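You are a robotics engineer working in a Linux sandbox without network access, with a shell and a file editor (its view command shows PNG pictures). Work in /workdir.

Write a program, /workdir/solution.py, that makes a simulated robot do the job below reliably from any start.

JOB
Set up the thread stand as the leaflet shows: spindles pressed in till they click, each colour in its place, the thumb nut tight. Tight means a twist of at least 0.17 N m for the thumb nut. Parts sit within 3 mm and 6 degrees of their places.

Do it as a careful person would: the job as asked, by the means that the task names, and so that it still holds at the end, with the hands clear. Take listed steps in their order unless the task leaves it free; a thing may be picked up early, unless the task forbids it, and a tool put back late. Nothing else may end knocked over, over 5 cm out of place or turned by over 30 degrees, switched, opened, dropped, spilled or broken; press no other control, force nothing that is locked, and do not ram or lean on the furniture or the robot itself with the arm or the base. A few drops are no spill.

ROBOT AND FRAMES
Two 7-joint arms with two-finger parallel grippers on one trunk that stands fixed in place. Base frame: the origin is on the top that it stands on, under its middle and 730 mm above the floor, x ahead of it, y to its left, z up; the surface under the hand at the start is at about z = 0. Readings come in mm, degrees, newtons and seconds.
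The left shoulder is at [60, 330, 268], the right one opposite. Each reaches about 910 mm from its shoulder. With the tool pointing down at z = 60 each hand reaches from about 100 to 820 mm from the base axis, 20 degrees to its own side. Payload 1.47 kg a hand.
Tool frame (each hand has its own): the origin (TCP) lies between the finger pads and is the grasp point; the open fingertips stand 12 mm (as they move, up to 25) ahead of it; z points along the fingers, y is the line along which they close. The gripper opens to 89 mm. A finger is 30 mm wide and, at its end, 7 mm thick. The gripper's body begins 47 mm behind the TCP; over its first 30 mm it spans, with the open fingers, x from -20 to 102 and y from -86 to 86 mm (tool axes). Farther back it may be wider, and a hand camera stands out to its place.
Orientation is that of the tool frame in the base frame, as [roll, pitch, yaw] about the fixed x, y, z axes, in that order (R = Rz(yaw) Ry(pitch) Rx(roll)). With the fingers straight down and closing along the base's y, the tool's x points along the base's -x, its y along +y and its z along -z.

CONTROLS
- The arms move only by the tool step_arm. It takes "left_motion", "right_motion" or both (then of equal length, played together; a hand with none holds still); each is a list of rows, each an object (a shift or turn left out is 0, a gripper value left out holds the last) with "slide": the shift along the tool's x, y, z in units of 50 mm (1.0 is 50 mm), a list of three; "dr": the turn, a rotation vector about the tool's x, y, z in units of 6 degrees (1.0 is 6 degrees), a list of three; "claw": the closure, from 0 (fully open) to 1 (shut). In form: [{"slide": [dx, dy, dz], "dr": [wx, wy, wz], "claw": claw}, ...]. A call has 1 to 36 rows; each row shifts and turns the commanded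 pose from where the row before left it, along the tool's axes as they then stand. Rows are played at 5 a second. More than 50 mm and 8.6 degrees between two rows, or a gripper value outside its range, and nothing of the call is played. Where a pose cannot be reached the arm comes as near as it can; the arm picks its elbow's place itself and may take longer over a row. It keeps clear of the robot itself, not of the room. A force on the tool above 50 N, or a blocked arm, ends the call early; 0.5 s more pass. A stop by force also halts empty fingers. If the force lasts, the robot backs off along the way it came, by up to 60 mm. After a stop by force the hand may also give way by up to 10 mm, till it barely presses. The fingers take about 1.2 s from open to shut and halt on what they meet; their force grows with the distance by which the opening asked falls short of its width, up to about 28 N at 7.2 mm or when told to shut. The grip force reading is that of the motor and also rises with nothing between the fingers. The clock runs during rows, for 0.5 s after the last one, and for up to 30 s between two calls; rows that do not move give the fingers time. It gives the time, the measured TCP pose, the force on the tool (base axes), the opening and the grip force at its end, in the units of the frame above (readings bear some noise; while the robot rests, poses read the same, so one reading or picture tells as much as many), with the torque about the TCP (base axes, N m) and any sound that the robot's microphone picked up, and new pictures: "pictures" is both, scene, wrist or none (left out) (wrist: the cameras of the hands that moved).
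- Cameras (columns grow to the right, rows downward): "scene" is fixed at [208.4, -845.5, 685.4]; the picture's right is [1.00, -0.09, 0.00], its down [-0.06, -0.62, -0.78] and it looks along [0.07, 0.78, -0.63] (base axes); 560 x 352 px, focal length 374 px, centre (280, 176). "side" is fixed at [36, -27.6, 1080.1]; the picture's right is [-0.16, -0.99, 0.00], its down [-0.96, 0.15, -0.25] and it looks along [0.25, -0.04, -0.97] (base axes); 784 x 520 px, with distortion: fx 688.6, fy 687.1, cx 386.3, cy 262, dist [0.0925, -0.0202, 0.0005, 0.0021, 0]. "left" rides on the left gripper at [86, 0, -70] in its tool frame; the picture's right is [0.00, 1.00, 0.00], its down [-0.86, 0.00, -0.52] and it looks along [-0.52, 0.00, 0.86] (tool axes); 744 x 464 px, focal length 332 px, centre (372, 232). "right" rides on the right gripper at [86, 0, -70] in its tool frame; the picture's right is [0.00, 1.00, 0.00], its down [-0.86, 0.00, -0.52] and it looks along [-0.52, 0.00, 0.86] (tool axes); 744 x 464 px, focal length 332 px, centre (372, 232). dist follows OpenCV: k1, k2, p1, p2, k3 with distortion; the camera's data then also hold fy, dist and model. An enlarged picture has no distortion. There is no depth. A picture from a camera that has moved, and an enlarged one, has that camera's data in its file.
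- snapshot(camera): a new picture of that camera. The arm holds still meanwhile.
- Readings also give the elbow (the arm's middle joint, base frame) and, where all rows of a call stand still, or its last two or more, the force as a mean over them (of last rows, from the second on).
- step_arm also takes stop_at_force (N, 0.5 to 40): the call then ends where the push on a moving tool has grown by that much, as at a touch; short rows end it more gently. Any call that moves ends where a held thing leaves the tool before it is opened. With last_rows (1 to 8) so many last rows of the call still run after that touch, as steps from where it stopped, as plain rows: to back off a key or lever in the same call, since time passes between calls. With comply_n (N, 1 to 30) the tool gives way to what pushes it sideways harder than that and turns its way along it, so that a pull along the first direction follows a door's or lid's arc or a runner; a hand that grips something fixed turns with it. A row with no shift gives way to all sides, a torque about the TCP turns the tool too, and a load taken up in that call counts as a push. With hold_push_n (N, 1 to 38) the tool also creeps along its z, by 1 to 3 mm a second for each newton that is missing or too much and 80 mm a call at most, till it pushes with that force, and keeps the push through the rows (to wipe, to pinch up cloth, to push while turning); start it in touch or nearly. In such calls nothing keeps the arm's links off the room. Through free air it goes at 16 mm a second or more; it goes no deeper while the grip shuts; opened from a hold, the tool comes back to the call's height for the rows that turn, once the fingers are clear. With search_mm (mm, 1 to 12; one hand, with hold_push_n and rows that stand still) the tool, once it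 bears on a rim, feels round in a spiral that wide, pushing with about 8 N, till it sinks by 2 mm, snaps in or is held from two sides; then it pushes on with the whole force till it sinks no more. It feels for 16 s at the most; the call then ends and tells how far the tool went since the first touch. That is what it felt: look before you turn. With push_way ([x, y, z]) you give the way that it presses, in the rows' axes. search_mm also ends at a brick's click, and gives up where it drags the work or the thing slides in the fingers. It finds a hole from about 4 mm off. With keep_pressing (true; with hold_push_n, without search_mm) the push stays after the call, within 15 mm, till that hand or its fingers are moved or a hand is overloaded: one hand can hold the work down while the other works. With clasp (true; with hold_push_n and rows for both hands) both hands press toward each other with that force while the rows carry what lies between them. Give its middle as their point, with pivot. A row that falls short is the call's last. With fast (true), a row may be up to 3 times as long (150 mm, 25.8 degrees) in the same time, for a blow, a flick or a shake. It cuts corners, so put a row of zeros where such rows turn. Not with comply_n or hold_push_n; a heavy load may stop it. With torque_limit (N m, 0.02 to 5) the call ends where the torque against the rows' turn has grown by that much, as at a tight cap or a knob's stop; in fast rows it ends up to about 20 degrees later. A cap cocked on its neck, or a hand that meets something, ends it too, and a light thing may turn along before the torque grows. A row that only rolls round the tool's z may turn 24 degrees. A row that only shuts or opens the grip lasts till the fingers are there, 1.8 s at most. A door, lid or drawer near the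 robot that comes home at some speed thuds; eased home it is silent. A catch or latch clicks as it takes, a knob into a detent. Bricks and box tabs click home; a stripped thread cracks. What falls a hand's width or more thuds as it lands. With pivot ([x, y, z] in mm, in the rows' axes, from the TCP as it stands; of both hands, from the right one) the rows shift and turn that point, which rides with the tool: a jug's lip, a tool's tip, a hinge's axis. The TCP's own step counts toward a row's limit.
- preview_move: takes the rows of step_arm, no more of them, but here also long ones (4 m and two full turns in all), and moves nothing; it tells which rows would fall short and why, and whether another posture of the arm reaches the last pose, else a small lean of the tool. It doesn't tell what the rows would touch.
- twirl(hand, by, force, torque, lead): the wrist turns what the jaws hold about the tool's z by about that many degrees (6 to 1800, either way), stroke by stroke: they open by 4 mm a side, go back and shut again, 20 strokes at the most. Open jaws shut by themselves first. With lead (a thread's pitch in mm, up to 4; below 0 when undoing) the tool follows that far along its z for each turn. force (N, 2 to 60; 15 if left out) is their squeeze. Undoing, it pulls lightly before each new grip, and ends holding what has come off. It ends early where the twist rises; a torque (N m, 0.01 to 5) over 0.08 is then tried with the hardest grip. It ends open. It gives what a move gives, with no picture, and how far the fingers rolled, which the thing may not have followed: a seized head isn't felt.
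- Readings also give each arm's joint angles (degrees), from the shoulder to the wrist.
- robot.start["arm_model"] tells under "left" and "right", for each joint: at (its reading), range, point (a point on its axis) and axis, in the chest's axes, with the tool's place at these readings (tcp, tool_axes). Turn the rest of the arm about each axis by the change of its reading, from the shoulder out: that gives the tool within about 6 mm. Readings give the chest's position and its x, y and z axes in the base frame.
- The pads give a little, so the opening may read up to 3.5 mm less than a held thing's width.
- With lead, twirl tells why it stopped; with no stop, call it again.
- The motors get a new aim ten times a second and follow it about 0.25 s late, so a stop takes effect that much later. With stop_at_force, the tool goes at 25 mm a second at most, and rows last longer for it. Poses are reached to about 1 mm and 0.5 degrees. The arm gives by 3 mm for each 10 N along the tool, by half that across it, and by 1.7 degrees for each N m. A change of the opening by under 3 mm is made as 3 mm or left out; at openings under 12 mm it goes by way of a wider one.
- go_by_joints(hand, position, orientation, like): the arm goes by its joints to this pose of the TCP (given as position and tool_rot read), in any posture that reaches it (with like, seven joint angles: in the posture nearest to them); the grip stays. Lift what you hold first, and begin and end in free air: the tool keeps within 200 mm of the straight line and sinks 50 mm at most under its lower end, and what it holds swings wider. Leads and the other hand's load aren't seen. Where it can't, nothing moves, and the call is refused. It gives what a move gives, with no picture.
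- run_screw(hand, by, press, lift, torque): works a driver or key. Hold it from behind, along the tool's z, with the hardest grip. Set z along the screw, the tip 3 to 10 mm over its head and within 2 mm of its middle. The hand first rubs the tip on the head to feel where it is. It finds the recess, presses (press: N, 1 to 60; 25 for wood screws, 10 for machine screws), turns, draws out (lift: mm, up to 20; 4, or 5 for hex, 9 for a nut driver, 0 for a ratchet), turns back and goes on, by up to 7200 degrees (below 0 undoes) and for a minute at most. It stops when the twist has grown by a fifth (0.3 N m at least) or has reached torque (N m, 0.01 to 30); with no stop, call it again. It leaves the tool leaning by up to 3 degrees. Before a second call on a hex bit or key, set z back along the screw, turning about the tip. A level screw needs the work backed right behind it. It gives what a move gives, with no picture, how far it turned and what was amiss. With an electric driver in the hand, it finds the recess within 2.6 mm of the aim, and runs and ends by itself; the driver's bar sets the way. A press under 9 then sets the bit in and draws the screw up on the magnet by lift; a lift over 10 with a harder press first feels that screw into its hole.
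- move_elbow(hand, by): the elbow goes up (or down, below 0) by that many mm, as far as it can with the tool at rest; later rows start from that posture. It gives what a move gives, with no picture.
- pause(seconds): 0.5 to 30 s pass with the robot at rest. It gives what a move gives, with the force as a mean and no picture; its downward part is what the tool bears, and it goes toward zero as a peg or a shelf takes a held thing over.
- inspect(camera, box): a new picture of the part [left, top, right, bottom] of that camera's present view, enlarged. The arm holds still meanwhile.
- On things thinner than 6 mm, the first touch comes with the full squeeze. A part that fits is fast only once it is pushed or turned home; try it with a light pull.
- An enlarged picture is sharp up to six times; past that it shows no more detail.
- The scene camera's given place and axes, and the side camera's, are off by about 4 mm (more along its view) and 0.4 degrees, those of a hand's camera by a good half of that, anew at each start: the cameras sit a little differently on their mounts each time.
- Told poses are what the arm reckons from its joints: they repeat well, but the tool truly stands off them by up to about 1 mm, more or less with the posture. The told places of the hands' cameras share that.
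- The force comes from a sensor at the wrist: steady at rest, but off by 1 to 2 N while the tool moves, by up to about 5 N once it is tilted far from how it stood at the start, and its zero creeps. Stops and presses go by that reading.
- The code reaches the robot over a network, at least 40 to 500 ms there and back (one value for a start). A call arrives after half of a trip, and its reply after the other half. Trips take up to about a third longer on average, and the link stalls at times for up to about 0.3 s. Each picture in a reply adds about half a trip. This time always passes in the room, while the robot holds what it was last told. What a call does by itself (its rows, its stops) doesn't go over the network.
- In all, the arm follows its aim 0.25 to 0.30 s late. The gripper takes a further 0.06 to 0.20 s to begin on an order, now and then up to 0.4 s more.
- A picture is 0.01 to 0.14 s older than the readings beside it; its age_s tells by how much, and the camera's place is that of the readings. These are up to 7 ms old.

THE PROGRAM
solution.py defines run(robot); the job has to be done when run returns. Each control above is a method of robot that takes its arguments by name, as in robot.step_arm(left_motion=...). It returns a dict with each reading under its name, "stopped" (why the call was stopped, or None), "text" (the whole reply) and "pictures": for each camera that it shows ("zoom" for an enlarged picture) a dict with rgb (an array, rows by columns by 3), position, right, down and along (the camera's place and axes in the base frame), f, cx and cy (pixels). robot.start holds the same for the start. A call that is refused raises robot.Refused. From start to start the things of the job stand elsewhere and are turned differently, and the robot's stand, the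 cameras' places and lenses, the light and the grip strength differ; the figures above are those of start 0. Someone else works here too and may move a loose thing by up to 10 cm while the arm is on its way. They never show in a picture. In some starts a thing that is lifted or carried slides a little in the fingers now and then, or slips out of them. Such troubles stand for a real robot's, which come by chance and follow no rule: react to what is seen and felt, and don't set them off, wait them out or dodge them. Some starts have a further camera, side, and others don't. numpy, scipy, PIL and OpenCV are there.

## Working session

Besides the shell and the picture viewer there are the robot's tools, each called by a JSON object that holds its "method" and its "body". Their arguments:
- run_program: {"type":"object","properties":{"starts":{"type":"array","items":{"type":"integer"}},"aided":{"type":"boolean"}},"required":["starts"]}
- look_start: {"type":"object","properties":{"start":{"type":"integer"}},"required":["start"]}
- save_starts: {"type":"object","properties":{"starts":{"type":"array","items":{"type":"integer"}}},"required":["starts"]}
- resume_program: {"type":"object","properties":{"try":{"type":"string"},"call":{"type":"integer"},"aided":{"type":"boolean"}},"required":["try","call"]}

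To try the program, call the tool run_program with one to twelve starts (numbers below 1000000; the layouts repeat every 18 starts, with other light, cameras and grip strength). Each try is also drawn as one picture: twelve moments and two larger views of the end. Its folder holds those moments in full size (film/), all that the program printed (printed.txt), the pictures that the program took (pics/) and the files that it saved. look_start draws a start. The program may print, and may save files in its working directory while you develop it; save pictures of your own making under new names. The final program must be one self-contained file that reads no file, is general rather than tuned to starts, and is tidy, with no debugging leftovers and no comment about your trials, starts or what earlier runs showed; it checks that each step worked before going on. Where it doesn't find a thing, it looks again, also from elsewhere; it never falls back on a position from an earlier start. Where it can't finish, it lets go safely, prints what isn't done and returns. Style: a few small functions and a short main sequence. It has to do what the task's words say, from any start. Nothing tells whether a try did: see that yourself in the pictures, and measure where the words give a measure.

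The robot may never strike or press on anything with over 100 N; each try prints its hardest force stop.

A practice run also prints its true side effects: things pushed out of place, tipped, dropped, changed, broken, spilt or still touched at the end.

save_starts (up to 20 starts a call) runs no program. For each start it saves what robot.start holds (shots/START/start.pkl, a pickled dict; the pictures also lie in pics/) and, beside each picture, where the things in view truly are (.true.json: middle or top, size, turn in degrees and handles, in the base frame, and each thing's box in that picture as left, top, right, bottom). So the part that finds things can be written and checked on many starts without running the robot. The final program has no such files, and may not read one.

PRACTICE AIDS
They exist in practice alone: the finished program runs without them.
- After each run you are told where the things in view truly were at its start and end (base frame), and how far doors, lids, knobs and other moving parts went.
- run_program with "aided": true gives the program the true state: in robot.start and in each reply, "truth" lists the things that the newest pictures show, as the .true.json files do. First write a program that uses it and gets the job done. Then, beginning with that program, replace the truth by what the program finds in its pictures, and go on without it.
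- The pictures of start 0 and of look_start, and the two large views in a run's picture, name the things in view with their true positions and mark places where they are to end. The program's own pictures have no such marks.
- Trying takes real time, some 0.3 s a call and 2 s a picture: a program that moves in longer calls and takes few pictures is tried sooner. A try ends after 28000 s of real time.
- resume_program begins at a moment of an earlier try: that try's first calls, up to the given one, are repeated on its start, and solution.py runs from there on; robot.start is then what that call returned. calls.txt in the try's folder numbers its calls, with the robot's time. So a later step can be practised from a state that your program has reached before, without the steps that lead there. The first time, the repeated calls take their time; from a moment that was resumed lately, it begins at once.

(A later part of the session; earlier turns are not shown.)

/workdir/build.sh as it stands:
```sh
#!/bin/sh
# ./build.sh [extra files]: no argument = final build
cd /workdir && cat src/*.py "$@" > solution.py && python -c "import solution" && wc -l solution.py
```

{"method": "run_program", "body": {"starts": [101,102,103,104,105,106,107,108,109,110,111,112]}}

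```text
start 101: the program ran to its end; ended at 967 s after 430 calls; force stops 0; side effects: none; picture: runs/027_start101/film.png
truly, at the start (base frame, mm): thread stand base middle [307.0, -67.0, 25.0], turned 141.0 degrees; cone holder middle [228.0, 250.0, 25.0], turned -153.0 degrees; red thread cone middle [312.0, -415.0, 47.0], turned 19.0 degrees; cone holder middle [450.0, 180.0, 25.0], turned -34.0 degrees; yellow thread cone middle [198.0, -425.0, 44.0], turned -159.0 degrees; cone holder middle [367.0, 246.0, 25.0], turned 150.0 degrees; blue thread cone middle [340.0, -279.0, 47.0], turned -61.0 degrees; red bobbin middle [246.0, -272.0, 14.0], turned -89.0 degrees; blue bobbin middle [340.0, -356.0, 14.0], turned 180.0 degrees; mast middle [418.0, 257.0, 107.0], turned -96.0 degrees; thread guide bar middle [424.0, -382.0, 25.0], turned -91.0 degrees; spindle middle [325.0, 281.0, 58.0], turned -96.0 degrees; spindle middle [318.0, 217.0, 58.0], turned -96.0 degrees; spindle middle [311.0, 152.0, 58.0], turned -96.0 degrees; thumb nut middle [371.0, 129.0, 19.0], turned -79.0 degrees; leaflet middle [580.0, -85.0, 133.0], turned -90.0 degrees
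truly, at the end (base frame, mm): thread stand base middle [307.0, -67.0, 25.0], turned 141.0 degrees; cone holder middle [255.0, -12.0, 49.0], turned 164.0 degrees; red thread cone middle [373.0, -106.0, 71.0], turned 82.0 degrees; cone holder middle [372.0, -106.0, 49.0], turned -73.0 degrees; yellow thread cone middle [314.0, -58.0, 71.0], turned -81.0 degrees; cone holder middle [314.0, -59.0, 49.0], turned 100.0 degrees; blue thread cone middle [255.0, -11.0, 71.0], turned -6.0 degrees; red bobbin middle [366.0, -54.0, 26.0], turned -109.0 degrees; blue bobbin middle [307.0, -7.0, 26.0], turned -128.0 degrees; mast middle [281.0, -100.0, 119.0], turned -129.0 degrees; thread guide bar middle [288.0, -91.0, 204.0], turned 140.0 degrees; spindle middle [255.0, -12.0, 70.0], turned -159.0 degrees; spindle middle [314.0, -59.0, 70.0], turned -130.0 degrees; spindle middle [372.0, -107.0, 70.0], turned -114.0 degrees; thumb nut middle [281.0, -100.0, 219.0], turned -126.0 degrees; parts board middle [340.0, -380.0, 10.0], turned -91.0 degrees
The thread stand is set up.

start 102: the program ran to its end; ended at 1015 s after 485 calls; force stops 0; side effects: none; picture: runs/027_start102/film.png
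truly, at the start (base frame, mm): thread stand base middle [266.0, -128.0, 25.0], turned -156.0 degrees; cone holder middle [471.0, 93.0, 22.0], turned -143.0 degrees; red thread cone middle [259.0, -334.0, 47.0], turned -73.0 degrees; cone holder middle [373.0, 65.0, 25.0], turned 44.0 degrees; yellow thread cone middle [362.0, -503.0, 47.0], turned -96.0 degrees; cone holder middle [362.0, 175.0, 25.0], turned -100.0 degrees; blue thread cone middle [361.0, -333.0, 47.0], turned -80.0 degrees; red bobbin middle [285.0, -497.0, 14.0], turned -59.0 degrees; blue bobbin middle [256.0, -449.0, 14.0], turned 153.0 degrees; mast middle [376.0, 226.0, 107.0], turned -72.0 degrees; thread guide bar middle [442.0, -425.0, 25.0], turned -86.0 degrees; spindle middle [281.0, 211.0, 58.0], turned -72.0 degrees; spindle middle [301.0, 149.0, 58.0], turned -72.0 degrees; spindle middle [321.0, 88.0, 58.0], turned -72.0 degrees; thumb nut middle [513.0, 174.0, 11.0], turned -171.0 degrees; parts board middle [315.0, 154.0, 21.0], turned -72.0 degrees
truly, at the end (base frame, mm): thread stand base middle [266.0, -128.0, 25.0], turned -156.0 degrees; cone holder middle [330.0, -87.0, 49.0], turned -127.0 degrees; red thread cone middle [330.0, -86.0, 71.0], turned -36.0 degrees; cone holder middle [194.0, -150.0, 49.0], turned -8.0 degrees; yellow thread cone middle [262.0, -118.0, 71.0], turned -23.0 degrees; cone holder middle [262.0, -119.0, 49.0], turned -73.0 degrees; blue thread cone middle [194.0, -149.0, 71.0], turned -21.0 degrees; red bobbin middle [281.0, -69.0, 26.0], turned 42.0 degrees; blue bobbin middle [213.0, -100.0, 26.0], turned -118.0 degrees; mast middle [283.0, -166.0, 119.0], turned -155.0 degrees; thread guide bar middle [278.0, -156.0, 204.0], turned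 -156.0 degrees; spindle middle [193.0, -150.0, 70.0], turned -108.0 degrees; spindle middle [262.0, -119.0, 70.0], turned -110.0 degrees; spindle middle [330.0, -88.0, 70.0], turned -75.0 degrees; thumb nut middle [283.0, -166.0, 219.0], turned 137.0 degrees; parts board middle [358.0, -431.0, 10.0], turned -86.0 degrees
Trying again: the blue bobbin is not between the fingers.
The thread stand is set up.

start 103: the program ran to its end; ended at 1278 s after 572 calls; force stops 0; side effects: none; picture: runs/027_start103/film.png
truly, at the start (base frame, mm): thread stand base middle [313.0, 26.0, 25.0], turned 176.0 degrees; cone holder middle [194.0, 313.0, 25.0], turned 133.0 degrees; red thread cone middle [280.0, -188.0, 47.0], turned -113.0 degrees; cone holder middle [241.0, 210.0, 25.0], turned 72.0 degrees; yellow thread cone middle [251.0, -290.0, 47.0], turned -71.0 degrees; cone holder middle [393.0, 226.0, 25.0], turned 22.0 degrees; blue thread cone middle [205.0, -213.0, 47.0], turned -13.0 degrees; red bobbin middle [341.0, -151.0, 14.0], turned 74.0 degrees; blue bobbin middle [213.0, -359.0, 14.0], turned 129.0 degrees; mast middle [359.0, 368.0, 107.0], turned -84.0 degrees; thread guide bar middle [410.0, -260.0, 25.0], turned -90.0 degrees; spindle middle [263.0, 373.0, 58.0], turned -84.0 degrees; spindle middle [269.0, 309.0, 58.0], turned -84.0 degrees; spindle middle [276.0, 244.0, 58.0], turned -84.0 degrees; thumb nut middle [394.0, 144.0, 11.0], turned -160.0 degrees; leaflet middle [567.0, 83.0, 133.0], turned -93.0 degrees
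truly, at the end (base frame, mm): thread stand base middle [313.0, 26.0, 25.0], turned 176.0 degrees; cone holder middle [314.0, 36.0, 49.0], turned 123.0 degrees; red thread cone middle [390.0, 32.0, 71.0], turned -104.0 degrees; cone holder middle [389.0, 31.0, 49.0], turned 69.0 degrees; yellow thread cone middle [315.0, 37.0, 71.0], turned -34.0 degrees; cone holder middle [239.0, 40.0, 49.0], turned -28.0 degrees; blue thread cone middle [239.0, 40.0, 71.0], turned 8.0 degrees; red bobbin middle [354.0, 70.0, 26.0], turned 89.0 degrees; blue bobbin middle [278.0, 75.0, 26.0], turned -172.0 degrees; mast middle [310.0, -16.0, 119.0], turned 176.0 degrees; thread guide bar middle [311.0, -5.0, 204.0], turned 175.0 degrees; spindle middle [239.0, 40.0, 70.0], turned -159.0 degrees; spindle middle [313.0, 36.0, 70.0], turned -127.0 degrees; spindle middle [388.0, 31.0, 70.0], turned -97.0 degrees; thumb nut middle [310.0, -16.0, 219.0], turned -76.0 degrees; parts board middle [284.0, 310.0, 21.0], turned -84.0 degrees
Trying again: the yellow cone is not where it was.
Trying again: the thumb nut slipped out of the fingers.
The thread stand is set up.

start 104: the program ran to its end; ended at 1286 s after 651 calls; force stops 0; side effects: none; picture: runs/027_start104/film.png
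truly, at the start (base frame, mm): thread stand base middle [230.0, -69.0, 25.0], turned -156.0 degrees; cone holder middle [377.0, 99.0, 22.0], turned 15.0 degrees; red thread cone middle [310.0, -360.0, 47.0], turned -90.0 degrees; cone holder middle [227.0, 122.0, 25.0], turned 134.0 degrees; yellow thread cone middle [218.0, -384.0, 47.0], turned 179.0 degrees; cone holder middle [306.0, 275.0, 25.0], turned 7.0 degrees; blue thread cone middle [310.0, -282.0, 47.0], turned -90.0 degrees; red bobbin middle [250.0, -322.0, 14.0], turned 81.0 degrees; blue bobbin middle [189.0, -333.0, 6.0], turned -103.0 degrees; mast middle [368.0, 269.0, 107.0], turned -76.0 degrees; thread guide bar middle [410.0, -360.0, 25.0], turned -90.0 degrees; spindle middle [272.0, 260.0, 58.0], turned -76.0 degrees; spindle middle [288.0, 197.0, 58.0], turned -76.0 degrees; spindle middle [304.0, 134.0, 58.0], turned -76.0 degrees; thumb nut middle [214.0, 176.0, 19.0], turned -49.0 degrees; parts board middle [302.0, 201.0, 21.0], turned -76.0 degrees
truly, at the end (base frame, mm): thread stand base middle [230.0, -69.0, 25.0], turned -156.0 degrees; cone holder middle [294.0, -29.0, 49.0], turned -5.0 degrees; red thread cone middle [294.0, -30.0, 71.0], turned -36.0 degrees; cone holder middle [157.0, -91.0, 49.0], turned 98.0 degrees; yellow thread cone middle [226.0, -60.0, 71.0], turned -110.0 degrees; cone holder middle [225.0, -60.0, 49.0], turned -68.0 degrees; blue thread cone middle [157.0, -90.0, 71.0], turned -25.0 degrees; red bobbin middle [245.0, -11.0, 26.0], turned 135.0 degrees; blue bobbin middle [176.0, -42.0, 26.0], turned -36.0 degrees; mast middle [247.0, -108.0, 119.0], turned -157.0 degrees; thread guide bar middle [242.0, -97.0, 204.0], turned -157.0 degrees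; spindle middle [157.0, -90.0, 70.0], turned -167.0 degrees; spindle middle [226.0, -60.0, 70.0], turned -112.0 degrees; spindle middle [294.0, -30.0, 70.0], turned -105.0 degrees; thumb nut middle [247.0, -108.0, 219.0], turned 151.0 degrees; parts board middle [325.0, -360.0, 10.0], turned -90.0 degrees
Trying again: the right spindle did not slide home.
Trying again: the right spindle has shifted in the fingers.
Trying again: the thumb nut slipped out of the fingers.
Trying again: the thumb nut slipped out of the fingers.
Trying again: the thumb nut slipped out of the fingers.
The thread stand is set up.

start 105: the program ran to its end; ended at 958 s after 450 calls; force stops 0; side effects: none; picture: runs/027_start105/film.png
truly, at the start (base frame, mm): thread stand base middle [282.0, 14.0, 25.0], turned 179.0 degrees; cone holder middle [271.0, 236.0, 25.0], turned -30.0 degrees; red thread cone middle [337.0, -128.0, 47.0], turned 176.0 degrees; cone holder middle [462.0, 423.0, 22.0], turned -165.0 degrees; yellow thread cone middle [188.0, -303.0, 44.0], turned -6.0 degrees; blue thread cone middle [250.0, -124.0, 47.0], turned -145.0 degrees; red bobbin middle [464.0, -186.0, 6.0], turned 11.0 degrees; blue bobbin middle [346.0, -259.0, 14.0], turned -86.0 degrees; mast middle [405.0, 390.0, 107.0], turned -90.0 degrees; thread guide bar middle [410.0, -210.0, 25.0], turned -90.0 degrees; spindle middle [310.0, 405.0, 58.0], turned -90.0 degrees; spindle middle [310.0, 340.0, 58.0], turned -90.0 degrees; spindle middle [310.0, 275.0, 58.0], turned -90.0 degrees; thumb nut middle [441.0, 258.0, 19.0], turned 108.0 degrees; leaflet middle [580.0, 65.0, 133.0], turned -90.0 degrees; parts board middle [325.0, 340.0, 21.0], turned -90.0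 degrees
truly, at the end (base frame, mm): thread stand base middle [282.0, 14.0, 25.0], turned 179.0 degrees; cone holder middle [357.0, 23.0, 49.0], turned -54.0 degrees; red thread cone middle [356.0, 24.0, 71.0], turned -170.0 degrees; cone holder middle [282.0, 25.0, 49.0], turned 125.0 degrees; yellow thread cone middle [282.0, 26.0, 71.0], turned 66.0 degrees; blue thread cone middle [207.0, 27.0, 71.0], turned -135.0 degrees; red bobbin middle [319.0, 60.0, 26.0], turned 51.0 degrees; blue bobbin middle [245.0, 62.0, 26.0], turned -59.0 degrees; mast middle [281.0, -28.0, 119.0], turned 178.0 degrees; thread guide bar middle [282.0, -16.0, 204.0], turned 177.0 degrees; spindle middle [207.0, 26.0, 70.0], turned 157.0 degrees; spindle middle [282.0, 24.0, 70.0], turned -143.0 degrees; spindle middle [357.0, 23.0, 70.0], turned -116.0 degrees; thumb nut middle [281.0, -28.0, 219.0], turned 47.0 degrees; parts board middle [325.0, 340.0, 21.0], turned -90.0 degrees
Trying again: the blue bobbin is not where it was.
Trying again: the right cone holder is not where it was.
The thread stand is set up.

start 106: the program ran to its end; ended at 1094 s after 550 calls; force stops 0; side effects: none; picture: runs/027_start106/film.png
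truly, at the start (base frame, mm): thread stand base middle [267.0, 6.0, 25.0], turned 27.0 degrees; cone holder middle [399.0, 237.0, 25.0], turned 177.0 degrees; red thread cone middle [350.0, -276.0, 47.0], turned -98.0 degrees; cone holder middle [235.0, 240.0, 21.0], turned -163.0 degrees; yellow thread cone middle [373.0, -360.0, 47.0], turned -94.0 degrees; cone holder middle [468.0, 170.0, 21.0], turned 26.0 degrees; blue thread cone middle [346.0, -181.0, 47.0], turned -52.0 degrees; red bobbin middle [288.0, -341.0, 14.0], turned -14.0 degrees; blue bobbin middle [232.0, -223.0, 10.0], turned 87.0 degrees; mast middle [455.0, 340.0, 107.0], turned -90.0 degrees; thread guide bar middle [449.0, -290.0, 25.0], turned -98.0 degrees; spindle middle [360.0, 355.0, 58.0], turned -90.0 degrees; spindle middle [360.0, 290.0, 58.0], turned -90.0 degrees; spindle middle [360.0, 225.0, 58.0], turned -90.0 degrees; thumb nut middle [424.0, 382.0, 19.0], turned -91.0 degrees; leaflet middle [631.0, 30.0, 133.0], turned -91.0 degrees
truly, at the end (base frame, mm): thread stand base middle [267.0, 6.0, 25.0], turned 27.0 degrees; cone holder middle [204.0, -36.0, 49.0], turned 109.0 degrees; red thread cone middle [205.0, -35.0, 71.0], turned -53.0 degrees; cone holder middle [339.0, 31.0, 49.0], turned 171.0 degrees; yellow thread cone middle [272.0, -2.0, 71.0], turned -38.0 degrees; cone holder middle [272.0, -3.0, 49.0], turned -108.0 degrees; blue thread cone middle [339.0, 32.0, 71.0], turned -18.0 degrees; red bobbin middle [255.0, -52.0, 26.0], turned 55.0 degrees; blue bobbin middle [322.0, -19.0, 26.0], turned -112.0 degrees; mast middle [248.0, 44.0, 119.0], turned -155.0 degrees; thread guide bar middle [253.0, 33.0, 204.0], turned 25.0 degrees; spindle middle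 [338.0, 31.0, 70.0], turned -140.0 degrees; spindle middle [271.0, -3.0, 70.0], turned -134.0 degrees; spindle middle [204.0, -36.0, 70.0], turned -140.0 degrees; thumb nut middle [248.0, 44.0, 219.0], turned -153.0 degrees; parts board middle [375.0, 290.0, 21.0], turned -90.0 degrees
Trying again: the blue bobbin is not where it was left.
Trying again: the middle cone holder slipped out of the fingers.
Trying again: the middle cone holder slipped out of the fingers.
Trying again: the right hand has no free way to [269. 141.  57.].
Trying again: the right hand has no free way to [269. 141.  57.].
Trying again: the right hand has no free way to [269. 141.  57.].
The thread stand is set up.

start 107: the program ran to its end; ended at 984 s after 489 calls; force stops 0; side effects: none; picture: runs/027_start107/film.png
truly, at the start (base frame, mm): thread stand base middle [199.0, -28.0, 25.0], turned -173.0 degrees; cone holder middle [196.0, 125.0, 17.0], turned 19.0 degrees; red thread cone middle [252.0, -348.0, 47.0], turned -85.0 degrees; cone holder middle [293.0, 252.0, 25.0], turned -112.0 degrees; yellow thread cone middle [186.0, -384.0, 47.0], turned 2.0 degrees; cone holder middle [336.0, 148.0, 25.0], turned -136.0 degrees; blue thread cone middle [245.0, -270.0, 47.0], turned -85.0 degrees; red bobbin middle [151.0, -260.0, 14.0], turned -161.0 degrees; blue bobbin middle [298.0, -283.0, 14.0], turned 174.0 degrees; mast middle [351.0, 299.0, 107.0], turned -91.0 degrees; thread guide bar middle [351.0, -340.0, 25.0], turned -85.0 degrees; spindle middle [256.0, 316.0, 58.0], turned -91.0 degrees; spindle middle [255.0, 251.0, 58.0], turned -91.0 degrees; spindle middle [254.0, 186.0, 58.0], turned -91.0 degrees; thumb nut middle [151.0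, 332.0, 19.0], turned -48.0 degrees; parts board middle [266.0, -347.0, 10.0], turned -85.0 degrees
truly, at the end (base frame, mm): thread stand base middle [199.0, -28.0, 25.0], turned -173.0 degrees; cone holder middle [123.0, -28.0, 49.0], turned 22.0 degrees; red thread cone middle [272.0, -9.0, 71.0], turned -47.0 degrees; cone holder middle [272.0, -10.0, 49.0], turned -146.0 degrees; yellow thread cone middle [197.0, -18.0, 71.0], turned 99.0 degrees; cone holder middle [198.0, -19.0, 49.0], turned -166.0 degrees; blue thread cone middle [123.0, -27.0, 71.0], turned -73.0 degrees; red bobbin middle [230.0, 23.0, 26.0], turned -145.0 degrees; blue bobbin middle [156.0, 14.0, 26.0], turned -152.0 degrees; mast middle [204.0, -70.0, 119.0], turned -175.0 degrees; thread guide bar middle [203.0, -58.0, 204.0], turned -176.0 degrees; spindle middle [123.0, -27.0, 70.0], turned 170.0 degrees; spindle middle [198.0, -18.0, 70.0], turned -148.0 degrees; spindle middle [272.0, -9.0, 70.0], turned -114.0 degrees; thumb nut middle [204.0, -70.0, 219.0], turned -149.0 degrees; parts board middle [266.0, -347.0, 10.0], turned -85.0 degrees
Trying again: the red cone slipped out of the fingers.
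The thread stand is set up.

start 108: the program ran to its end; ended at 3474 s after 1250 calls; force stops 0; side effects: none; picture: runs/027_start108/film.png
truly, at the start (base frame, mm): thread stand base middle [315.0, -98.0, 25.0], turned 9.0 degrees; cone holder middle [374.0, 68.0, 21.0], turned -92.0 degrees; red thread cone middle [321.0, -353.0, 47.0], turned 18.0 degrees; cone holder middle [424.0, 161.0, 25.0], turned 49.0 degrees; yellow thread cone middle [307.0, -447.0, 47.0], turned -84.0 degrees; cone holder middle [247.0, 234.0, 25.0], turned -112.0 degrees; blue thread cone middle [189.0, -266.0, 45.0], turned -175.0 degrees; red bobbin middle [188.0, -436.0, 11.0], turned 166.0 degrees; blue bobbin middle [278.0, -280.0, 14.0], turned 57.0 degrees; mast middle [405.0, 240.0, 107.0], turned -90.0 degrees; thread guide bar middle [397.0, -359.0, 25.0], turned -84.0 degrees; spindle middle [310.0, 255.0, 58.0], turned -90.0 degrees; spindle middle [310.0, 190.0, 58.0], turned -90.0 degrees; spindle middle [310.0, 125.0, 58.0], turned -90.0 degrees; thumb nut middle [362.0, 287.0, 19.0], turned -64.0 degrees; parts board middle [325.0, 190.0, 21.0], turned -90.0 degrees
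truly, at the end (base frame, mm): thread stand base middle [315.0, -98.0, 25.0], turned 9.0 degrees; cone holder middle [316.0, -107.0, 49.0], turned -107.0 degrees; red thread cone middle [243.0, -118.0, 71.0], turned 79.0 degrees; cone holder middle [243.0, -118.0, 49.0], turned 21.0 degrees; yellow thread cone middle [316.0, -106.0, 71.0], turned -10.0 degrees; cone holder middle [391.0, -96.0, 49.0], turned -120.0 degrees; blue thread cone middle [392.0, -95.0, 71.0], turned -147.0 degrees; red bobbin middle [285.0, -150.0, 26.0], turned -104.0 degrees; blue bobbin middle [359.0, -139.0, 26.0], turned 118.0 degrees; mast middle [366.0, -118.0, 33.0], turned 32.0 degrees; thread guide bar middle [397.0, -359.0, 25.0], turned -84.0 degrees; spindle middle [391.0, -96.0, 70.0], turned -101.0 degrees; spindle middle [317.0, -108.0, 70.0], turned -135.0 degrees; spindle middle [242.0, -119.0, 70.0], turned -116.0 degrees; thumb nut middle [353.0, 110.0, 19.0], turned -127.0 degrees; parts board middle [313.0, -368.0, 10.0], turned -84.0 degrees
Trying again: the mast has shifted in the fingers.
Trying again: the mast has shifted in the fingers.
Trying again: the mast did not slide home.
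Trying again: the mast did not slide home.
Trying again: the mast did not slide home.
Trying again: the mast has shifted in the fingers.
Trying again: the mast is not where it was left.
Trying again: the mast is out of reach.
Trying again: the mast is out of reach.
Trying again: the mast is out of reach.
Trying again: the mast is out of reach.
Trying again: the mast is out of reach.
Trying again: the mast is out of reach.
Trying again: the mast is out of reach.
Trying again: the mast is out of reach.
Trying again: the mast is out of reach.
Trying again: the mast is out of reach.
Trying again: the mast is out of reach.
Trying again: the mast is out of reach.
Trying again: the mast is out of reach.
Giving up: the mast is not right after 20 tries. Not fitted: mast, guide bar, thumb nut.

start 109: the program ran to its end; ended at 986 s after 438 calls; force stops 0; side effects: none; picture: runs/027_start109/film.png
truly, at the start (base frame, mm): thread stand base middle [291.0, -27.0, 25.0], turned -21.0 degrees; cone holder middle [456.0, 231.0, 25.0], turned -146.0 degrees; red thread cone middle [382.0, -231.0, 47.0], turned 160.0 degrees; cone holder middle [237.0, 226.0, 23.0], turned 25.0 degrees; yellow thread cone middle [249.0, -408.0, 44.0], turned -93.0 degrees; cone holder middle [308.0, 229.0, 25.0], turned 18.0 degrees; blue thread cone middle [234.0, -226.0, 44.0], turned -103.0 degrees; red bobbin middle [389.0, -315.0, 14.0], turned 57.0 degrees; blue bobbin middle [305.0, -290.0, 14.0], turned -77.0 degrees; mast middle [447.0, 273.0, 107.0], turned -85.0 degrees; thread guide bar middle [461.0, -300.0, 25.0], turned -83.0 degrees; spindle middle [352.0, 280.0, 58.0], turned -85.0 degrees; spindle middle [357.0, 216.0, 58.0], turned -85.0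 degrees; spindle middle [362.0, 151.0, 58.0], turned -85.0 degrees; thumb nut middle [307.0, 300.0, 19.0], turned -1.0 degrees; leaflet middle [630.0, -35.0, 133.0], turned -90.0 degrees
truly, at the end (base frame, mm): thread stand base middle [291.0, -27.0, 25.0], turned -21.0 degrees; cone holder middle [358.0, -63.0, 49.0], turned -128.0 degrees; red thread cone middle [219.0, -8.0, 71.0], turned -161.0 degrees; cone holder middle [288.0, -36.0, 49.0], turned 23.0 degrees; yellow thread cone middle [289.0, -36.0, 71.0], turned -11.0 degrees; cone holder middle [218.0, -9.0, 49.0], turned -23.0 degrees; blue thread cone middle [360.0, -63.0, 71.0], turned -74.0 degrees; red bobbin middle [239.0, -57.0, 26.0], turned 59.0 degrees; blue bobbin middle [309.0, -85.0, 26.0], turned -45.0 degrees; mast middle [306.0, 12.0, 119.0], turned -111.0 degrees; thread guide bar middle [302.0, 1.0, 204.0], turned -21.0 degrees; spindle middle [358.0, -64.0, 70.0], turned -103.0 degrees; spindle middle [288.0, -37.0, 70.0], turned -124.0 degrees; spindle middle [218.0, -10.0, 70.0], turned -121.0 degrees; thumb nut middle [306.0, 12.0, 219.0], turned -62.0 degrees; parts board middle [372.0, 217.0, 21.0], turned -85.0 degrees
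Trying again: the guide bar slipped out of the fingers.
The thread stand is set up.

start 110: the program ran to its end; ended at 976 s after 449 calls; force stops 0; side effects: none; picture: runs/027_start110/film.png
truly, at the start (base frame, mm): thread stand base middle [242.0, -98.0, 25.0], turned 172.0 degrees; cone holder middle [463.0, 261.0, 21.0], turned 38.0 degrees; red thread cone middle [200.0, -247.0, 45.0], turned 7.0 degrees; cone holder middle [253.0, 87.0, 25.0], turned 114.0 degrees; yellow thread cone middle [188.0, -322.0, 44.0], turned -97.0 degrees; cone holder middle [270.0, 246.0, 25.0], turned -108.0 degrees; blue thread cone middle [322.0, -264.0, 47.0], turned -97.0 degrees; red bobbin middle [256.0, -332.0, 14.0], turned 8.0 degrees; blue bobbin middle [210.0, -411.0, 14.0], turned -128.0 degrees; mast middle [400.0, 226.0, 107.0], turned -94.0 degrees; thread guide bar middle [411.0, -354.0, 25.0], turned -97.0 degrees; spindle middle [306.0, 247.0, 58.0], turned -94.0 degrees; spindle middle [302.0, 183.0, 58.0], turned -94.0 degrees; spindle middle [297.0, 118.0, 58.0], turned -94.0 degrees; thumb nut middle [395.0, 139.0, 19.0], turned 85.0 degrees; parts board middle [317.0, 182.0, 21.0], turned -94.0 degrees
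truly, at the end (base frame, mm): thread stand base middle [242.0, -98.0, 25.0], turned 172.0 degrees; cone holder middle [318.0, -99.0, 49.0], turned -17.0 degrees; red thread cone middle [317.0, -98.0, 71.0], turned 37.0 degrees; cone holder middle [243.0, -88.0, 49.0], turned 97.0 degrees; yellow thread cone middle [243.0, -88.0, 71.0], turned -45.0 degrees; cone holder middle [170.0, -79.0, 49.0], turned -151.0 degrees; blue thread cone middle [169.0, -78.0, 71.0], turned -44.0 degrees; red bobbin middle [285.0, -57.0, 26.0], turned 50.0 degrees; blue bobbin middle [212.0, -47.0, 26.0], turned -47.0 degrees; mast middle [237.0, -140.0, 119.0], turned 172.0 degrees; thread guide bar middle [239.0, -129.0, 204.0], turned 171.0 degrees; spindle middle [169.0, -78.0, 70.0], turned -134.0 degrees; spindle middle [244.0, -89.0, 70.0], turned -138.0 degrees; spindle middle [318.0, -99.0, 70.0], turned -116.0 degrees; thumb nut middle [237.0, -140.0, 219.0], turned 34.0 degrees; parts board middle [327.0, -343.0, 10.0], turned -97.0 degrees
The thread stand is set up.

start 111: the program ran to its end; ended at 1188 s after 480 calls; force stops 0; side effects: none; picture: runs/027_start111/film.png
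truly, at the start (base frame, mm): thread stand base middle [326.0, -93.0, 25.0], turned 39.0 degrees; cone holder middle [436.0, 259.0, 25.0], turned -66.0 degrees; red thread cone middle [290.0, -381.0, 47.0], turned -103.0 degrees; cone holder middle [183.0, 256.0, 21.0], turned -166.0 degrees; yellow thread cone middle [273.0, -457.0, 47.0], turned -103.0 degrees; cone holder middle [345.0, 167.0, 25.0], turned -5.0 degrees; blue thread cone middle [308.0, -305.0, 47.0], turned -103.0 degrees; red bobbin middle [205.0, -449.0, 14.0], turned 11.0 degrees; blue bobbin middle [191.0, -284.0, 10.0], turned 71.0 degrees; mast middle [402.0, 214.0, 107.0], turned -93.0 degrees; thread guide bar middle [387.0, -403.0, 25.0], turned -103.0 degrees; spindle middle [308.0, 234.0, 58.0], turned -93.0 degrees; spindle middle [304.0, 169.0, 58.0], turned -93.0 degrees; spindle middle [301.0, 104.0, 58.0], turned -93.0 degrees; thumb nut middle [441.0, 165.0, 19.0], turned 45.0 degrees; parts board middle [319.0, 168.0, 21.0], turned -93.0 degrees
truly, at the end (base frame, mm): thread stand base middle [326.0, -93.0, 25.0], turned 39.0 degrees; cone holder middle [274.0, -148.0, 49.0], turned -30.0 degrees; red thread cone middle [275.0, -148.0, 71.0], turned -59.0 degrees; cone holder middle [333.0, -101.0, 49.0], turned -180.0 degrees; yellow thread cone middle [334.0, -101.0, 71.0], turned -30.0 degrees; cone holder middle [392.0, -54.0, 49.0], turned -23.0 degrees; blue thread cone middle [392.0, -54.0, 71.0], turned -62.0 degrees; red bobbin middle [327.0, -153.0, 26.0], turned 45.0 degrees; blue bobbin middle [385.0, -107.0, 26.0], turned 115.0 degrees; mast middle [300.0, -60.0, 119.0], turned -141.0 degrees; thread guide bar middle [307.0, -69.0, 204.0], turned 38.0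 degrees; spindle middle [391.0, -54.0, 70.0], turned -104.0 degrees; spindle middle [333.0, -101.0, 70.0], turned -112.0 degrees; spindle middle [274.0, -148.0, 70.0], turned 78.0 degrees; thumb nut middle [300.0, -60.0, 219.0], turned 8.0 degrees; parts board middle [305.0, -384.0, 10.0], turned -103.0 degrees
Trying again: the left spindle slipped out of the fingers.
Trying again: the left hand has no free way to [345. 167.  92.].
The thread stand is set up.

start 112: the program ran to its end; ended at 1001 s after 438 calls; force stops 0; side effects: none; picture: runs/027_start112/film.png
truly, at the start (base frame, mm): thread stand base middle [196.0, 25.0, 25.0], turned -117.0 degrees; red thread cone middle [260.0, -260.0, 47.0], turned -90.0 degrees; cone holder middle [395.0, 267.0, 25.0], turned 144.0 degrees; yellow thread cone middle [155.0, -367.0, 45.0], turned -2.0 degrees; cone holder middle [309.0, 332.0, 25.0], turned 167.0 degrees; blue thread cone middle [166.0, -168.0, 47.0], turned -30.0 degrees; red bobbin middle [219.0, -336.0, 14.0], turned -91.0 degrees; blue bobbin middle [266.0, -337.0, 14.0], turned 14.0 degrees; mast middle [348.0, 346.0, 107.0], turned -87.0 degrees; thread guide bar middle [360.0, -260.0, 25.0], turned -90.0 degrees; spindle middle [253.0, 356.0, 58.0], turned -87.0 degrees; spindle middle [256.0, 291.0, 58.0], turned -87.0 degrees; spindle middle [259.0, 226.0, 58.0], turned -87.0 degrees; thumb nut middle [312.0, 212.0, 19.0], turned 9.0 degrees; parts board middle [271.0, 291.0, 21.0], turned -87.0 degrees
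truly, at the end (base frame, mm): thread stand base middle [196.0, 25.0, 25.0], turned -117.0 degrees; red thread cone middle [220.0, 96.0, 71.0], turned -47.0 degrees; cone holder middle [186.0, 29.0, 49.0], turned 83.0 degrees; yellow thread cone middle [186.0, 29.0, 71.0], turned 98.0 degrees; cone holder middle [220.0, 96.0, 49.0], turned 120.0 degrees; blue thread cone middle [153.0, -37.0, 71.0], turned -14.0 degrees; red bobbin middle [170.0, 80.0, 26.0], turned 10.0 degrees; blue bobbin middle [137.0, 13.0, 26.0], turned 48.0 degrees; mast middle [233.0, 6.0, 119.0], turned -117.0 degrees; thread guide bar middle [222.0, 11.0, 204.0], turned -116.0 degrees; spindle middle [153.0, -37.0, 70.0], turned 175.0 degrees; spindle middle [187.0, 29.0, 70.0], turned -149.0 degrees; spindle middle [221.0, 96.0, 70.0], turned -118.0 degrees; thumb nut middle [233.0, 6.0, 219.0], turned -43.0 degrees; parts board middle [271.0, 291.0, 21.0], turned -87.0 degrees; parts board middle [275.0, -260.0, 10.0], turned -90.0 degrees
The thread stand is set up.
```

```bash
cd /workdir; cp solution.py dev/solution_v5.py; ls runs/027_start108 runs/027_start108/film; ls runs/027_start108/pics | wc -l; sed -n 330,470p runs/027_start108/calls.txt | cut -c1-170
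```

```text
runs/027_start108:
calls.txt
film
film.png
pics
printed.txt
solution.py

runs/027_start108/film:
00_0s.png
01_82s.png
02_152s.png
03_300s.png
04_571s.png
05_784s.png
06_1129s.png
07_1398s.png
08_1969s.png
09_2703s.png
10_3034s.png
11_3474s.png
916
330 606.6 s pause
331 606.8 s inspect
332 608.8 s inspect
333 611.2 s step_arm
334 612.3 s step_arm
335 615.3 s step_arm
336 619.6 s step_arm
337 623.3 s step_arm
338 624.5 s step_arm
339 627.0 s step_arm
340 628.2 s pause
341 628.3 s inspect
342 631.1 s step_arm
343 633.8 s go_by_joints
344 635.3 s go_by_joints
345 636.5 s pause
346 636.7 s snapshot
347 637.6 s inspect
348 638.9 s step_arm
349 643.1 s step_arm
350 644.5 s step_arm
351 646.4 s step_arm
352 649.0 s go_by_joints
353 650.2 s step_arm
354 651.4 s pause
355 651.6 s inspect
356 654.7 s inspect
357 657.3 s go_by_joints
358 659.8 s go_by_joints
359 660.9 s go_by_joints
360 662.1 s step_arm
361 663.3 s pause
362 663.4 s inspect
363 666.7 s inspect
364 670.7 s go_by_joints
365 671.8 s step_arm
366 673.0 s pause
367 673.2 s inspect
368 676.3 s inspect
369 679.2 s step_arm
370 680.7 s step_arm
371 682.4 s step_arm
372 684.5 s step_arm
373 686.6 s step_arm
374 704.0 s step_arm
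375 705.3 s step_arm
376 706.5 s go_by_joints
377 709.7 s go_by_joints
378 710.9 s step_arm
379 712.0 s pause
380 712.2 s inspect
381 715.6 s inspect
382 718.6 s step_arm
383 720.1 s step_arm
384 721.6 s step_arm
385 723.8 s step_arm
386 725.9 s step_arm
387 743.3 s step_arm
388 744.4 s step_arm
389 745.8 s go_by_joints
390 748.7 s go_by_joints
391 751.6 s go_by_joints
392 752.8 s step_arm
393 753.9 s pause
394 754.1 s inspect
395 757.0 s inspect
396 760.1 s step_arm
397 761.5 s step_arm
398 763.0 s step_arm
399 765.0 s step_arm
400 767.1 s step_arm
401 784.4 s step_arm
402 785.6 s step_arm
403 788.3 s go_by_joints
404 790.7 s go_by_joints
405 794.4 s go_by_joints
406 795.5 s step_arm
407 796.7 s pause
408 796.9 s inspect
409 799.1 s inspect
410 803.0 s go_by_joints
411 805.9 s go_by_joints
412 808.8 s go_by_joints
413 810.0 s go_by_joints
414 811.1 s step_arm
415 812.3 s pause
416 812.5 s inspect
417 813.7 s inspect
418 816.8 s step_arm
419 818.1 s step_arm
420 821.0 s step_arm
421 822.4 s step_arm
422 826.7 s step_arm
423 827.8 s step_arm
424 830.4 s step_arm
425 831.6 s pause
426 831.8 s inspect
427 834.5 s go_by_joints
428 836.4 s step_arm
429 837.7 s pause
430 837.9 s inspect
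431 841.3 s go_by_joints
432 842.5 s pause
433 842.6 s inspect
434 846.2 s go_by_joints
435 848.7 s go_by_joints
436 849.9 s pause
437 850.1 s inspect
438 853.4 s go_by_joints
439 854.5 s pause
440 854.7 s inspect
441 879.2 s inspect
442 881.6 s inspect
443 885.2 s inspect
444 888.5 s inspect
445 890.4 s go_by_joints
446 893.0 s go_by_joints
447 894.2 s pause
448 894.4 s inspect
449 897.4 s go_by_joints
450 900.2 s go_by_joints
451 901.4 s pause
452 901.6 s inspect
453 904.9 s go_by_joints
454 906.1 s pause
455 906.3 s inspect
456 911.5 s go_by_joints
457 912.7 s pause
458 912.9 s inspect
459 943.2 s inspect
460 947.0 s inspect
461 950.6 s inspect
462 954.5 s inspect
463 957.2 s go_by_joints
464 959.7 s go_by_joints
465 960.9 s pause
466 961.0 s inspect
467 964.0 s go_by_joints
468 966.8 s go_by_joints
469 968.0 s pause
470 968.2 s inspect
```

View /workdir/runs/027_start108/film.png

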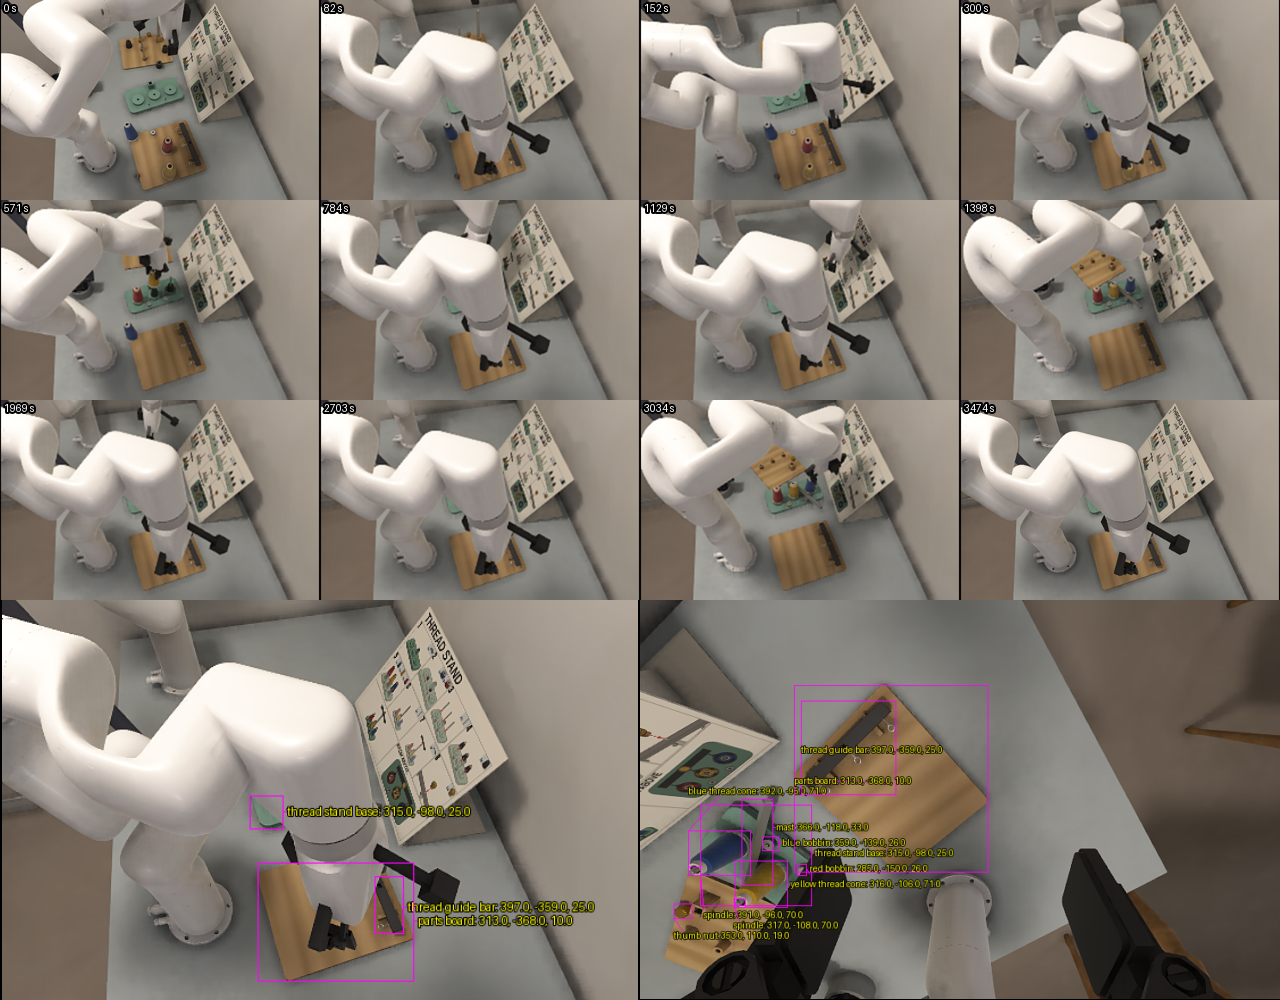

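```bash
cd /workdir && cat dev/debug.py; ls runs/027_start108/pics | grep png | sed -n 100,150p | tr '\n' ' '; awk '$4=="inspect"||$4=="snapshot"{n++; if($1>=340&&$1<=430)print n,$0}' runs/027_start108/calls.txt; ./build.sh dev/debug.py
```

```text
# ================= DEBUG (dev builds only)
import time as _t,pickle as _pk,traceback as _tb,builtins as _b
np.set_printoptions(precision=1,suppress=True,linewidth=190)
_f=open('log.txt','w');_N=[0];_T=[0];_NAME={}
def _log(*a): _f.write('%6.1f '%_T[0]+' '.join(('%.2f'%x if isinstance(x,(float,np.floating)) else str(x)) for x in a)+'\n');_f.flush()
def print(*a):
    _log('PRINT',*a)
def _pp(p): return '%s t%.1f y%.0f'%(p[:3,3],tilt_of(p),np.degrees(np.arctan2(p[1,0],p[0,0])))
def _wrap(owner,name):
    def deco(w):
        f=getattr(owner,name) if owner else globals()[name]
        g=lambda *a,**k:w(f,*a,**k)
        setattr(owner,name,g) if owner else globals().__setitem__(name,g)
    return deco
_TR=[]
def _err(thing):
    key={'cone':'thread cone','stand':'stand base','rack':'board','tray':'board'}.get(thing.name.split()[-1],thing.name.split()[-1])
    c=[t for t in _TR if t['name'].endswith(key)]
    if not c or thing.pose is None or thing.kind is LEAFLETS: return ''
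    t=min(c,key=lambda t:norm(thing.middle-t['centre']));e=thing.middle-t['centre']
    return '%s %s tilt %s'%('ERR' if norm(e)>3.5 else 'err',e,t.get('tilt'))
_SKIP=('time:','left_','right_','chest','stops so far')
@_wrap(Link,'call')
def _(f,s,c,**k):
    r=f(s,c,**k)
    if r.get('truth') and r.get('pictures'): _TR[:]=r['truth']['things'] if isinstance(r['truth'],dict) else r['truth']
    if 'time' in r:
        _T[0]=r['time'];h=k.get('hand') or ('left' if 'left_motion' in k else 'right')
        extra=[l for l in r['text'].split('\n') if l and not l.startswith(_SKIP) and 'joints allow' not in l and 'head pan' not in l]
        if c!='pause' or len(extra)>1:
            rows=k.get(h+'_motion',[])
            _log('  ',c,h,len(rows),{a:b for a,b in k.items() if a not in('hand','position','orientation','like') and 'motion' not in a} or '',np.array(r[h+'_position']),'F',np.array(r[h+'_force']),'T',r[h+'_wrist_torque'],'o',r[h+'_opening'],np.round(k['like']) if 'like' in k else '',' | '.join(extra).replace('the force on the tool changed by as much as was asked','FORCE').split('; the commanded')[0])
    return r
def _overlay(pic,shape,pose,fn):
    im=pic.rgb[:,:,::-1].copy()
    pts,_=shape.contour(apply(inverse(pose),pic.eye));pts=apply(pose,pts);pts=pts[pic.shows(pts)]
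    for u,v in pic.project(pts): cv2.circle(im,(int(round(u*16)),int(round(v*16))),16,(255,0,255),-1,cv2.LINE_8,4)
    cv2.imwrite(fn,im,[cv2.IMWRITE_JPEG_QUALITY,85])
for _k,_v in list(globals().items()):
    if isinstance(_v,Shape): _NAME[id(_v)]=_k
import sys as _sys
@_wrap(None,'fit_edges')
def _(f,pics,shape,guess,*a,**k):
    t=_t.process_time();pose,ag=f(pics,shape,guess,*a,**k)
    fr=_sys._getframe(2);who=[]
    while fr and len(who)<1:
        if fr.f_code.co_name not in('fit_thing','best','<genexpr>','<listcomp>'): who.append(fr.f_code.co_name)
        fr=fr.f_back
    if who[0] in('fit_mount',) or who[0]=='check_others' and ag>.4: return pose,ag
    _N[0]+=1;n=_NAME.get(id(shape),'x')
    for i,p in enumerate(pics): _overlay(p,shape,pose,'f%03d_%s_%d.jpg'%(_N[0],n,i))
    _log('  fit',_N[0],who[0],n,'ag',ag,_pp(pose),'moved',apply(pose,shape.middle)-apply(guess,shape.middle),'turned',turn_of(pose@inverse(guess)),'%.1fs'%(_t.process_time()-t))
    return pose,ag
for _n in('confirm','verify'):
    @_wrap(Finder,_n)
    def _(f,s,hand,thing,*a,_n=_n,**k):
        r=f(s,hand,thing,*a,**k);_log(' '+_n,thing.name,r,_pp(thing.pose) if r else '',_err(thing),*(['offset',_pp(thing.offset)] if r and thing.host and norm(thing.offset[:2,3])<20 else []));return r
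@_wrap(Finder,'scan')
def _(f,s,hand,c,w,things):
    T=[t for t in things if t.lost];f(s,hand,c,w,things)
    for t in T:_log(' scan',t.name,'LOST' if t.lost else _pp(t.pose),_err(t))
@_wrap(None,'lower')
def _(f,hand,*a,**k):
    r=f(hand,*a,**k);_log(' lower',hand.load.name,a,r,hand.load.offset[:3,3]);return r
@_wrap(None,'search')
def _(f,pic,thing,c,hw,*a,**k):
    t=_t.process_time();r=f(pic,thing,c,hw,*a,**k)
    if hw>60:_log('  search',thing.name,c,'%.1fs'%(_t.process_time()-t),*([r[0][1],_pp(r[0][0])] if r else []))
    return r
@_wrap(None,'fit_mount')
def _(f,*a,**k):
    r=f(*a,**k);_log(' mount',len(a[0]),r[0][:3,3],turn_of(r[0]).round(2).tolist(),_pp(r[1]));return r
@_wrap(Planner,'move')
def _(f,pl,part,grips,goals,height,but):
    t=_t.process_time();p=f(pl,part,grips,goals,height,but)
    if grips:_log('PLAN',part.name,'rest' if height==REST_ENTRY else 'place','ideal' if but else '',_pp(part.pose),'%.1fs'%(_t.process_time()-t),*([p.hand.name,'pitch %.0f'%np.degrees(np.arctan2(p.grip.tool[2,0],-p.grip.tool[2,2])),inverse(p.grip.tool)[:3,3],'w',p.grip.width,'costs',p.grip.cost,p.cost,np.round(p.joints)] if p else ['NONE']))
    return p
_JOB=[];_ST=[]
def _state(tag):
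    s=_JOB[0];T=s.room.things
    _ST.append(dict(tag=tag,time=_T[0],readings={k:v for k,v in s.link.readings.items() if k not in('pictures','truth')},limits=s.room.limits,
        things=[{k:(T.index(v) if isinstance(v,Thing) else v) for k,v in vars(t).items() if k not in('kind','host')} for t in T],
        hands=[dict(mount=h.mount,grey=h.grey,load_pose=h.load_pose,load_home=h.load_home,park=h.park,park_joints=h.park_joints,aim=h.aim,load=T.index(h.load) if h.load else None) for h in s.hands]))
    _pk.dump(dict(start={k:v for k,v in s.link.robot.start.items() if k not in('pictures','truth')},states=_ST),open('states.pkl','wb'))
@_wrap(Job,'__init__')
def _(f,s,r):
    f(s,r);_JOB.append(s)
for _o,_n in ((Job,'take'),(Job,'leave'),(Finder,'seek')):
    @_wrap(_o,_n)
    def _(f,*a,_n=_n,**k):
        _state(_n);return f(*a,**k)
@_wrap(None,'run')
def _(f,robot):
    try: f(robot)
    except Exception: _log(_tb.format_exc());_b.print(_tb.format_exc().split('\n')[-2])
    _log('END cpu',_t.process_time())
1124_zoom.png 1127_zoom.png 112_zoom.png 1131_zoom.png 1132_zoom.png 1133_zoom.png 1134_zoom.png 1135_zoom.png 1139_zoom.png 1143_zoom.png 1146_zoom.png 1151_zoom.png 1152_zoom.png 1153_zoom.png 1154_zoom.png 1159_zoom.png 1160_zoom.png 1162_zoom.png 1163_zoom.png 1164_zoom.png 1168_zoom.png 1172_zoom.png 1175_zoom.png 1179_zoom.png 1180_zoom.png 1181_zoom.png 1182_zoom.png 1183_zoom.png 1187_zoom.png 1191_zoom.png 1194_zoom.png 1200_zoom.png 1201_zoom.png 1202_zoom.png 1203_zoom.png 1204_zoom.png 1209_zoom.png 1213_zoom.png 1217_zoom.png 121_zoom.png 1221_zoom.png 1222_zoom.png 1223_zoom.png 1224_zoom.png 1228_zoom.png 1229_zoom.png 122_right.png 1233_zoom.png 1234_zoom.png 1238_zoom.png 1239_zoom.png 99 341 628.3 s inspect
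100 346 636.7 s snapshot
101 347 637.6 s inspect
102 355 651.6 s inspect
103 356 654.7 s inspect
104 362 663.4 s inspect
105 363 666.7 s inspect
106 367 673.2 s inspect
107 368 676.3 s inspect
108 380 712.2 s inspect
109 381 715.6 s inspect
110 394 754.1 s inspect
111 395 757.0 s inspect
112 408 796.9 s inspect
113 409 799.1 s inspect
114 416 812.5 s inspect
115 417 813.7 s inspect
116 426 831.8 s inspect
117 430 837.9 s inspect
1895 solution.py
```

{"method": "run_program", "body": {"starts": [108], "aided": true}}

```text
start 108: the program ran to its end; ended at 925 s after 427 calls; force stops 0; side effects: none; picture: runs/028_start108/film.png
truly, at the start (base frame, mm): thread stand base middle [315.0, -98.0, 25.0], turned 9.0 degrees; cone holder middle [374.0, 68.0, 21.0], turned -92.0 degrees; red thread cone middle [321.0, -353.0, 47.0], turned 18.0 degrees; cone holder middle [424.0, 161.0, 25.0], turned 49.0 degrees; yellow thread cone middle [307.0, -447.0, 47.0], turned -84.0 degrees; cone holder middle [247.0, 234.0, 25.0], turned -112.0 degrees; blue thread cone middle [189.0, -266.0, 45.0], turned -175.0 degrees; red bobbin middle [188.0, -436.0, 11.0], turned 166.0 degrees; blue bobbin middle [278.0, -280.0, 14.0], turned 57.0 degrees; mast middle [405.0, 240.0, 107.0], turned -90.0 degrees; thread guide bar middle [397.0, -359.0, 25.0], turned -84.0 degrees; spindle middle [310.0, 255.0, 58.0], turned -90.0 degrees; spindle middle [310.0, 190.0, 58.0], turned -90.0 degrees; spindle middle [310.0, 125.0, 58.0], turned -90.0 degrees; thumb nut middle [362.0, 287.0, 19.0], turned -64.0 degrees; parts board middle [325.0, 190.0, 21.0], turned -90.0 degrees
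truly, at the end (base frame, mm): thread stand base middle [315.0, -98.0, 25.0], turned 9.0 degrees; cone holder middle [317.0, -107.0, 49.0], turned -102.0 degrees; red thread cone middle [243.0, -118.0, 71.0], turned 72.0 degrees; cone holder middle [243.0, -118.0, 49.0], turned 14.0 degrees; yellow thread cone middle [317.0, -106.0, 71.0], turned -24.0 degrees; cone holder middle [391.0, -96.0, 49.0], turned -131.0 degrees; blue thread cone middle [392.0, -95.0, 71.0], turned -160.0 degrees; red bobbin middle [286.0, -150.0, 26.0], turned -111.0 degrees; blue bobbin middle [359.0, -138.0, 26.0], turned 121.0 degrees; mast middle [309.0, -56.0, 119.0], turned -172.0 degrees; thread guide bar middle [310.0, -67.0, 204.0], turned 7.0 degrees; spindle middle [391.0, -96.0, 70.0], turned -112.0 degrees; spindle middle [317.0, -108.0, 70.0], turned -116.0 degrees; spindle middle [242.0, -119.0, 70.0], turned -115.0 degrees; thumb nut middle [309.0, -56.0, 219.0], turned -120.0 degrees; parts board middle [313.0, -368.0, 10.0], turned -84.0 degrees
```

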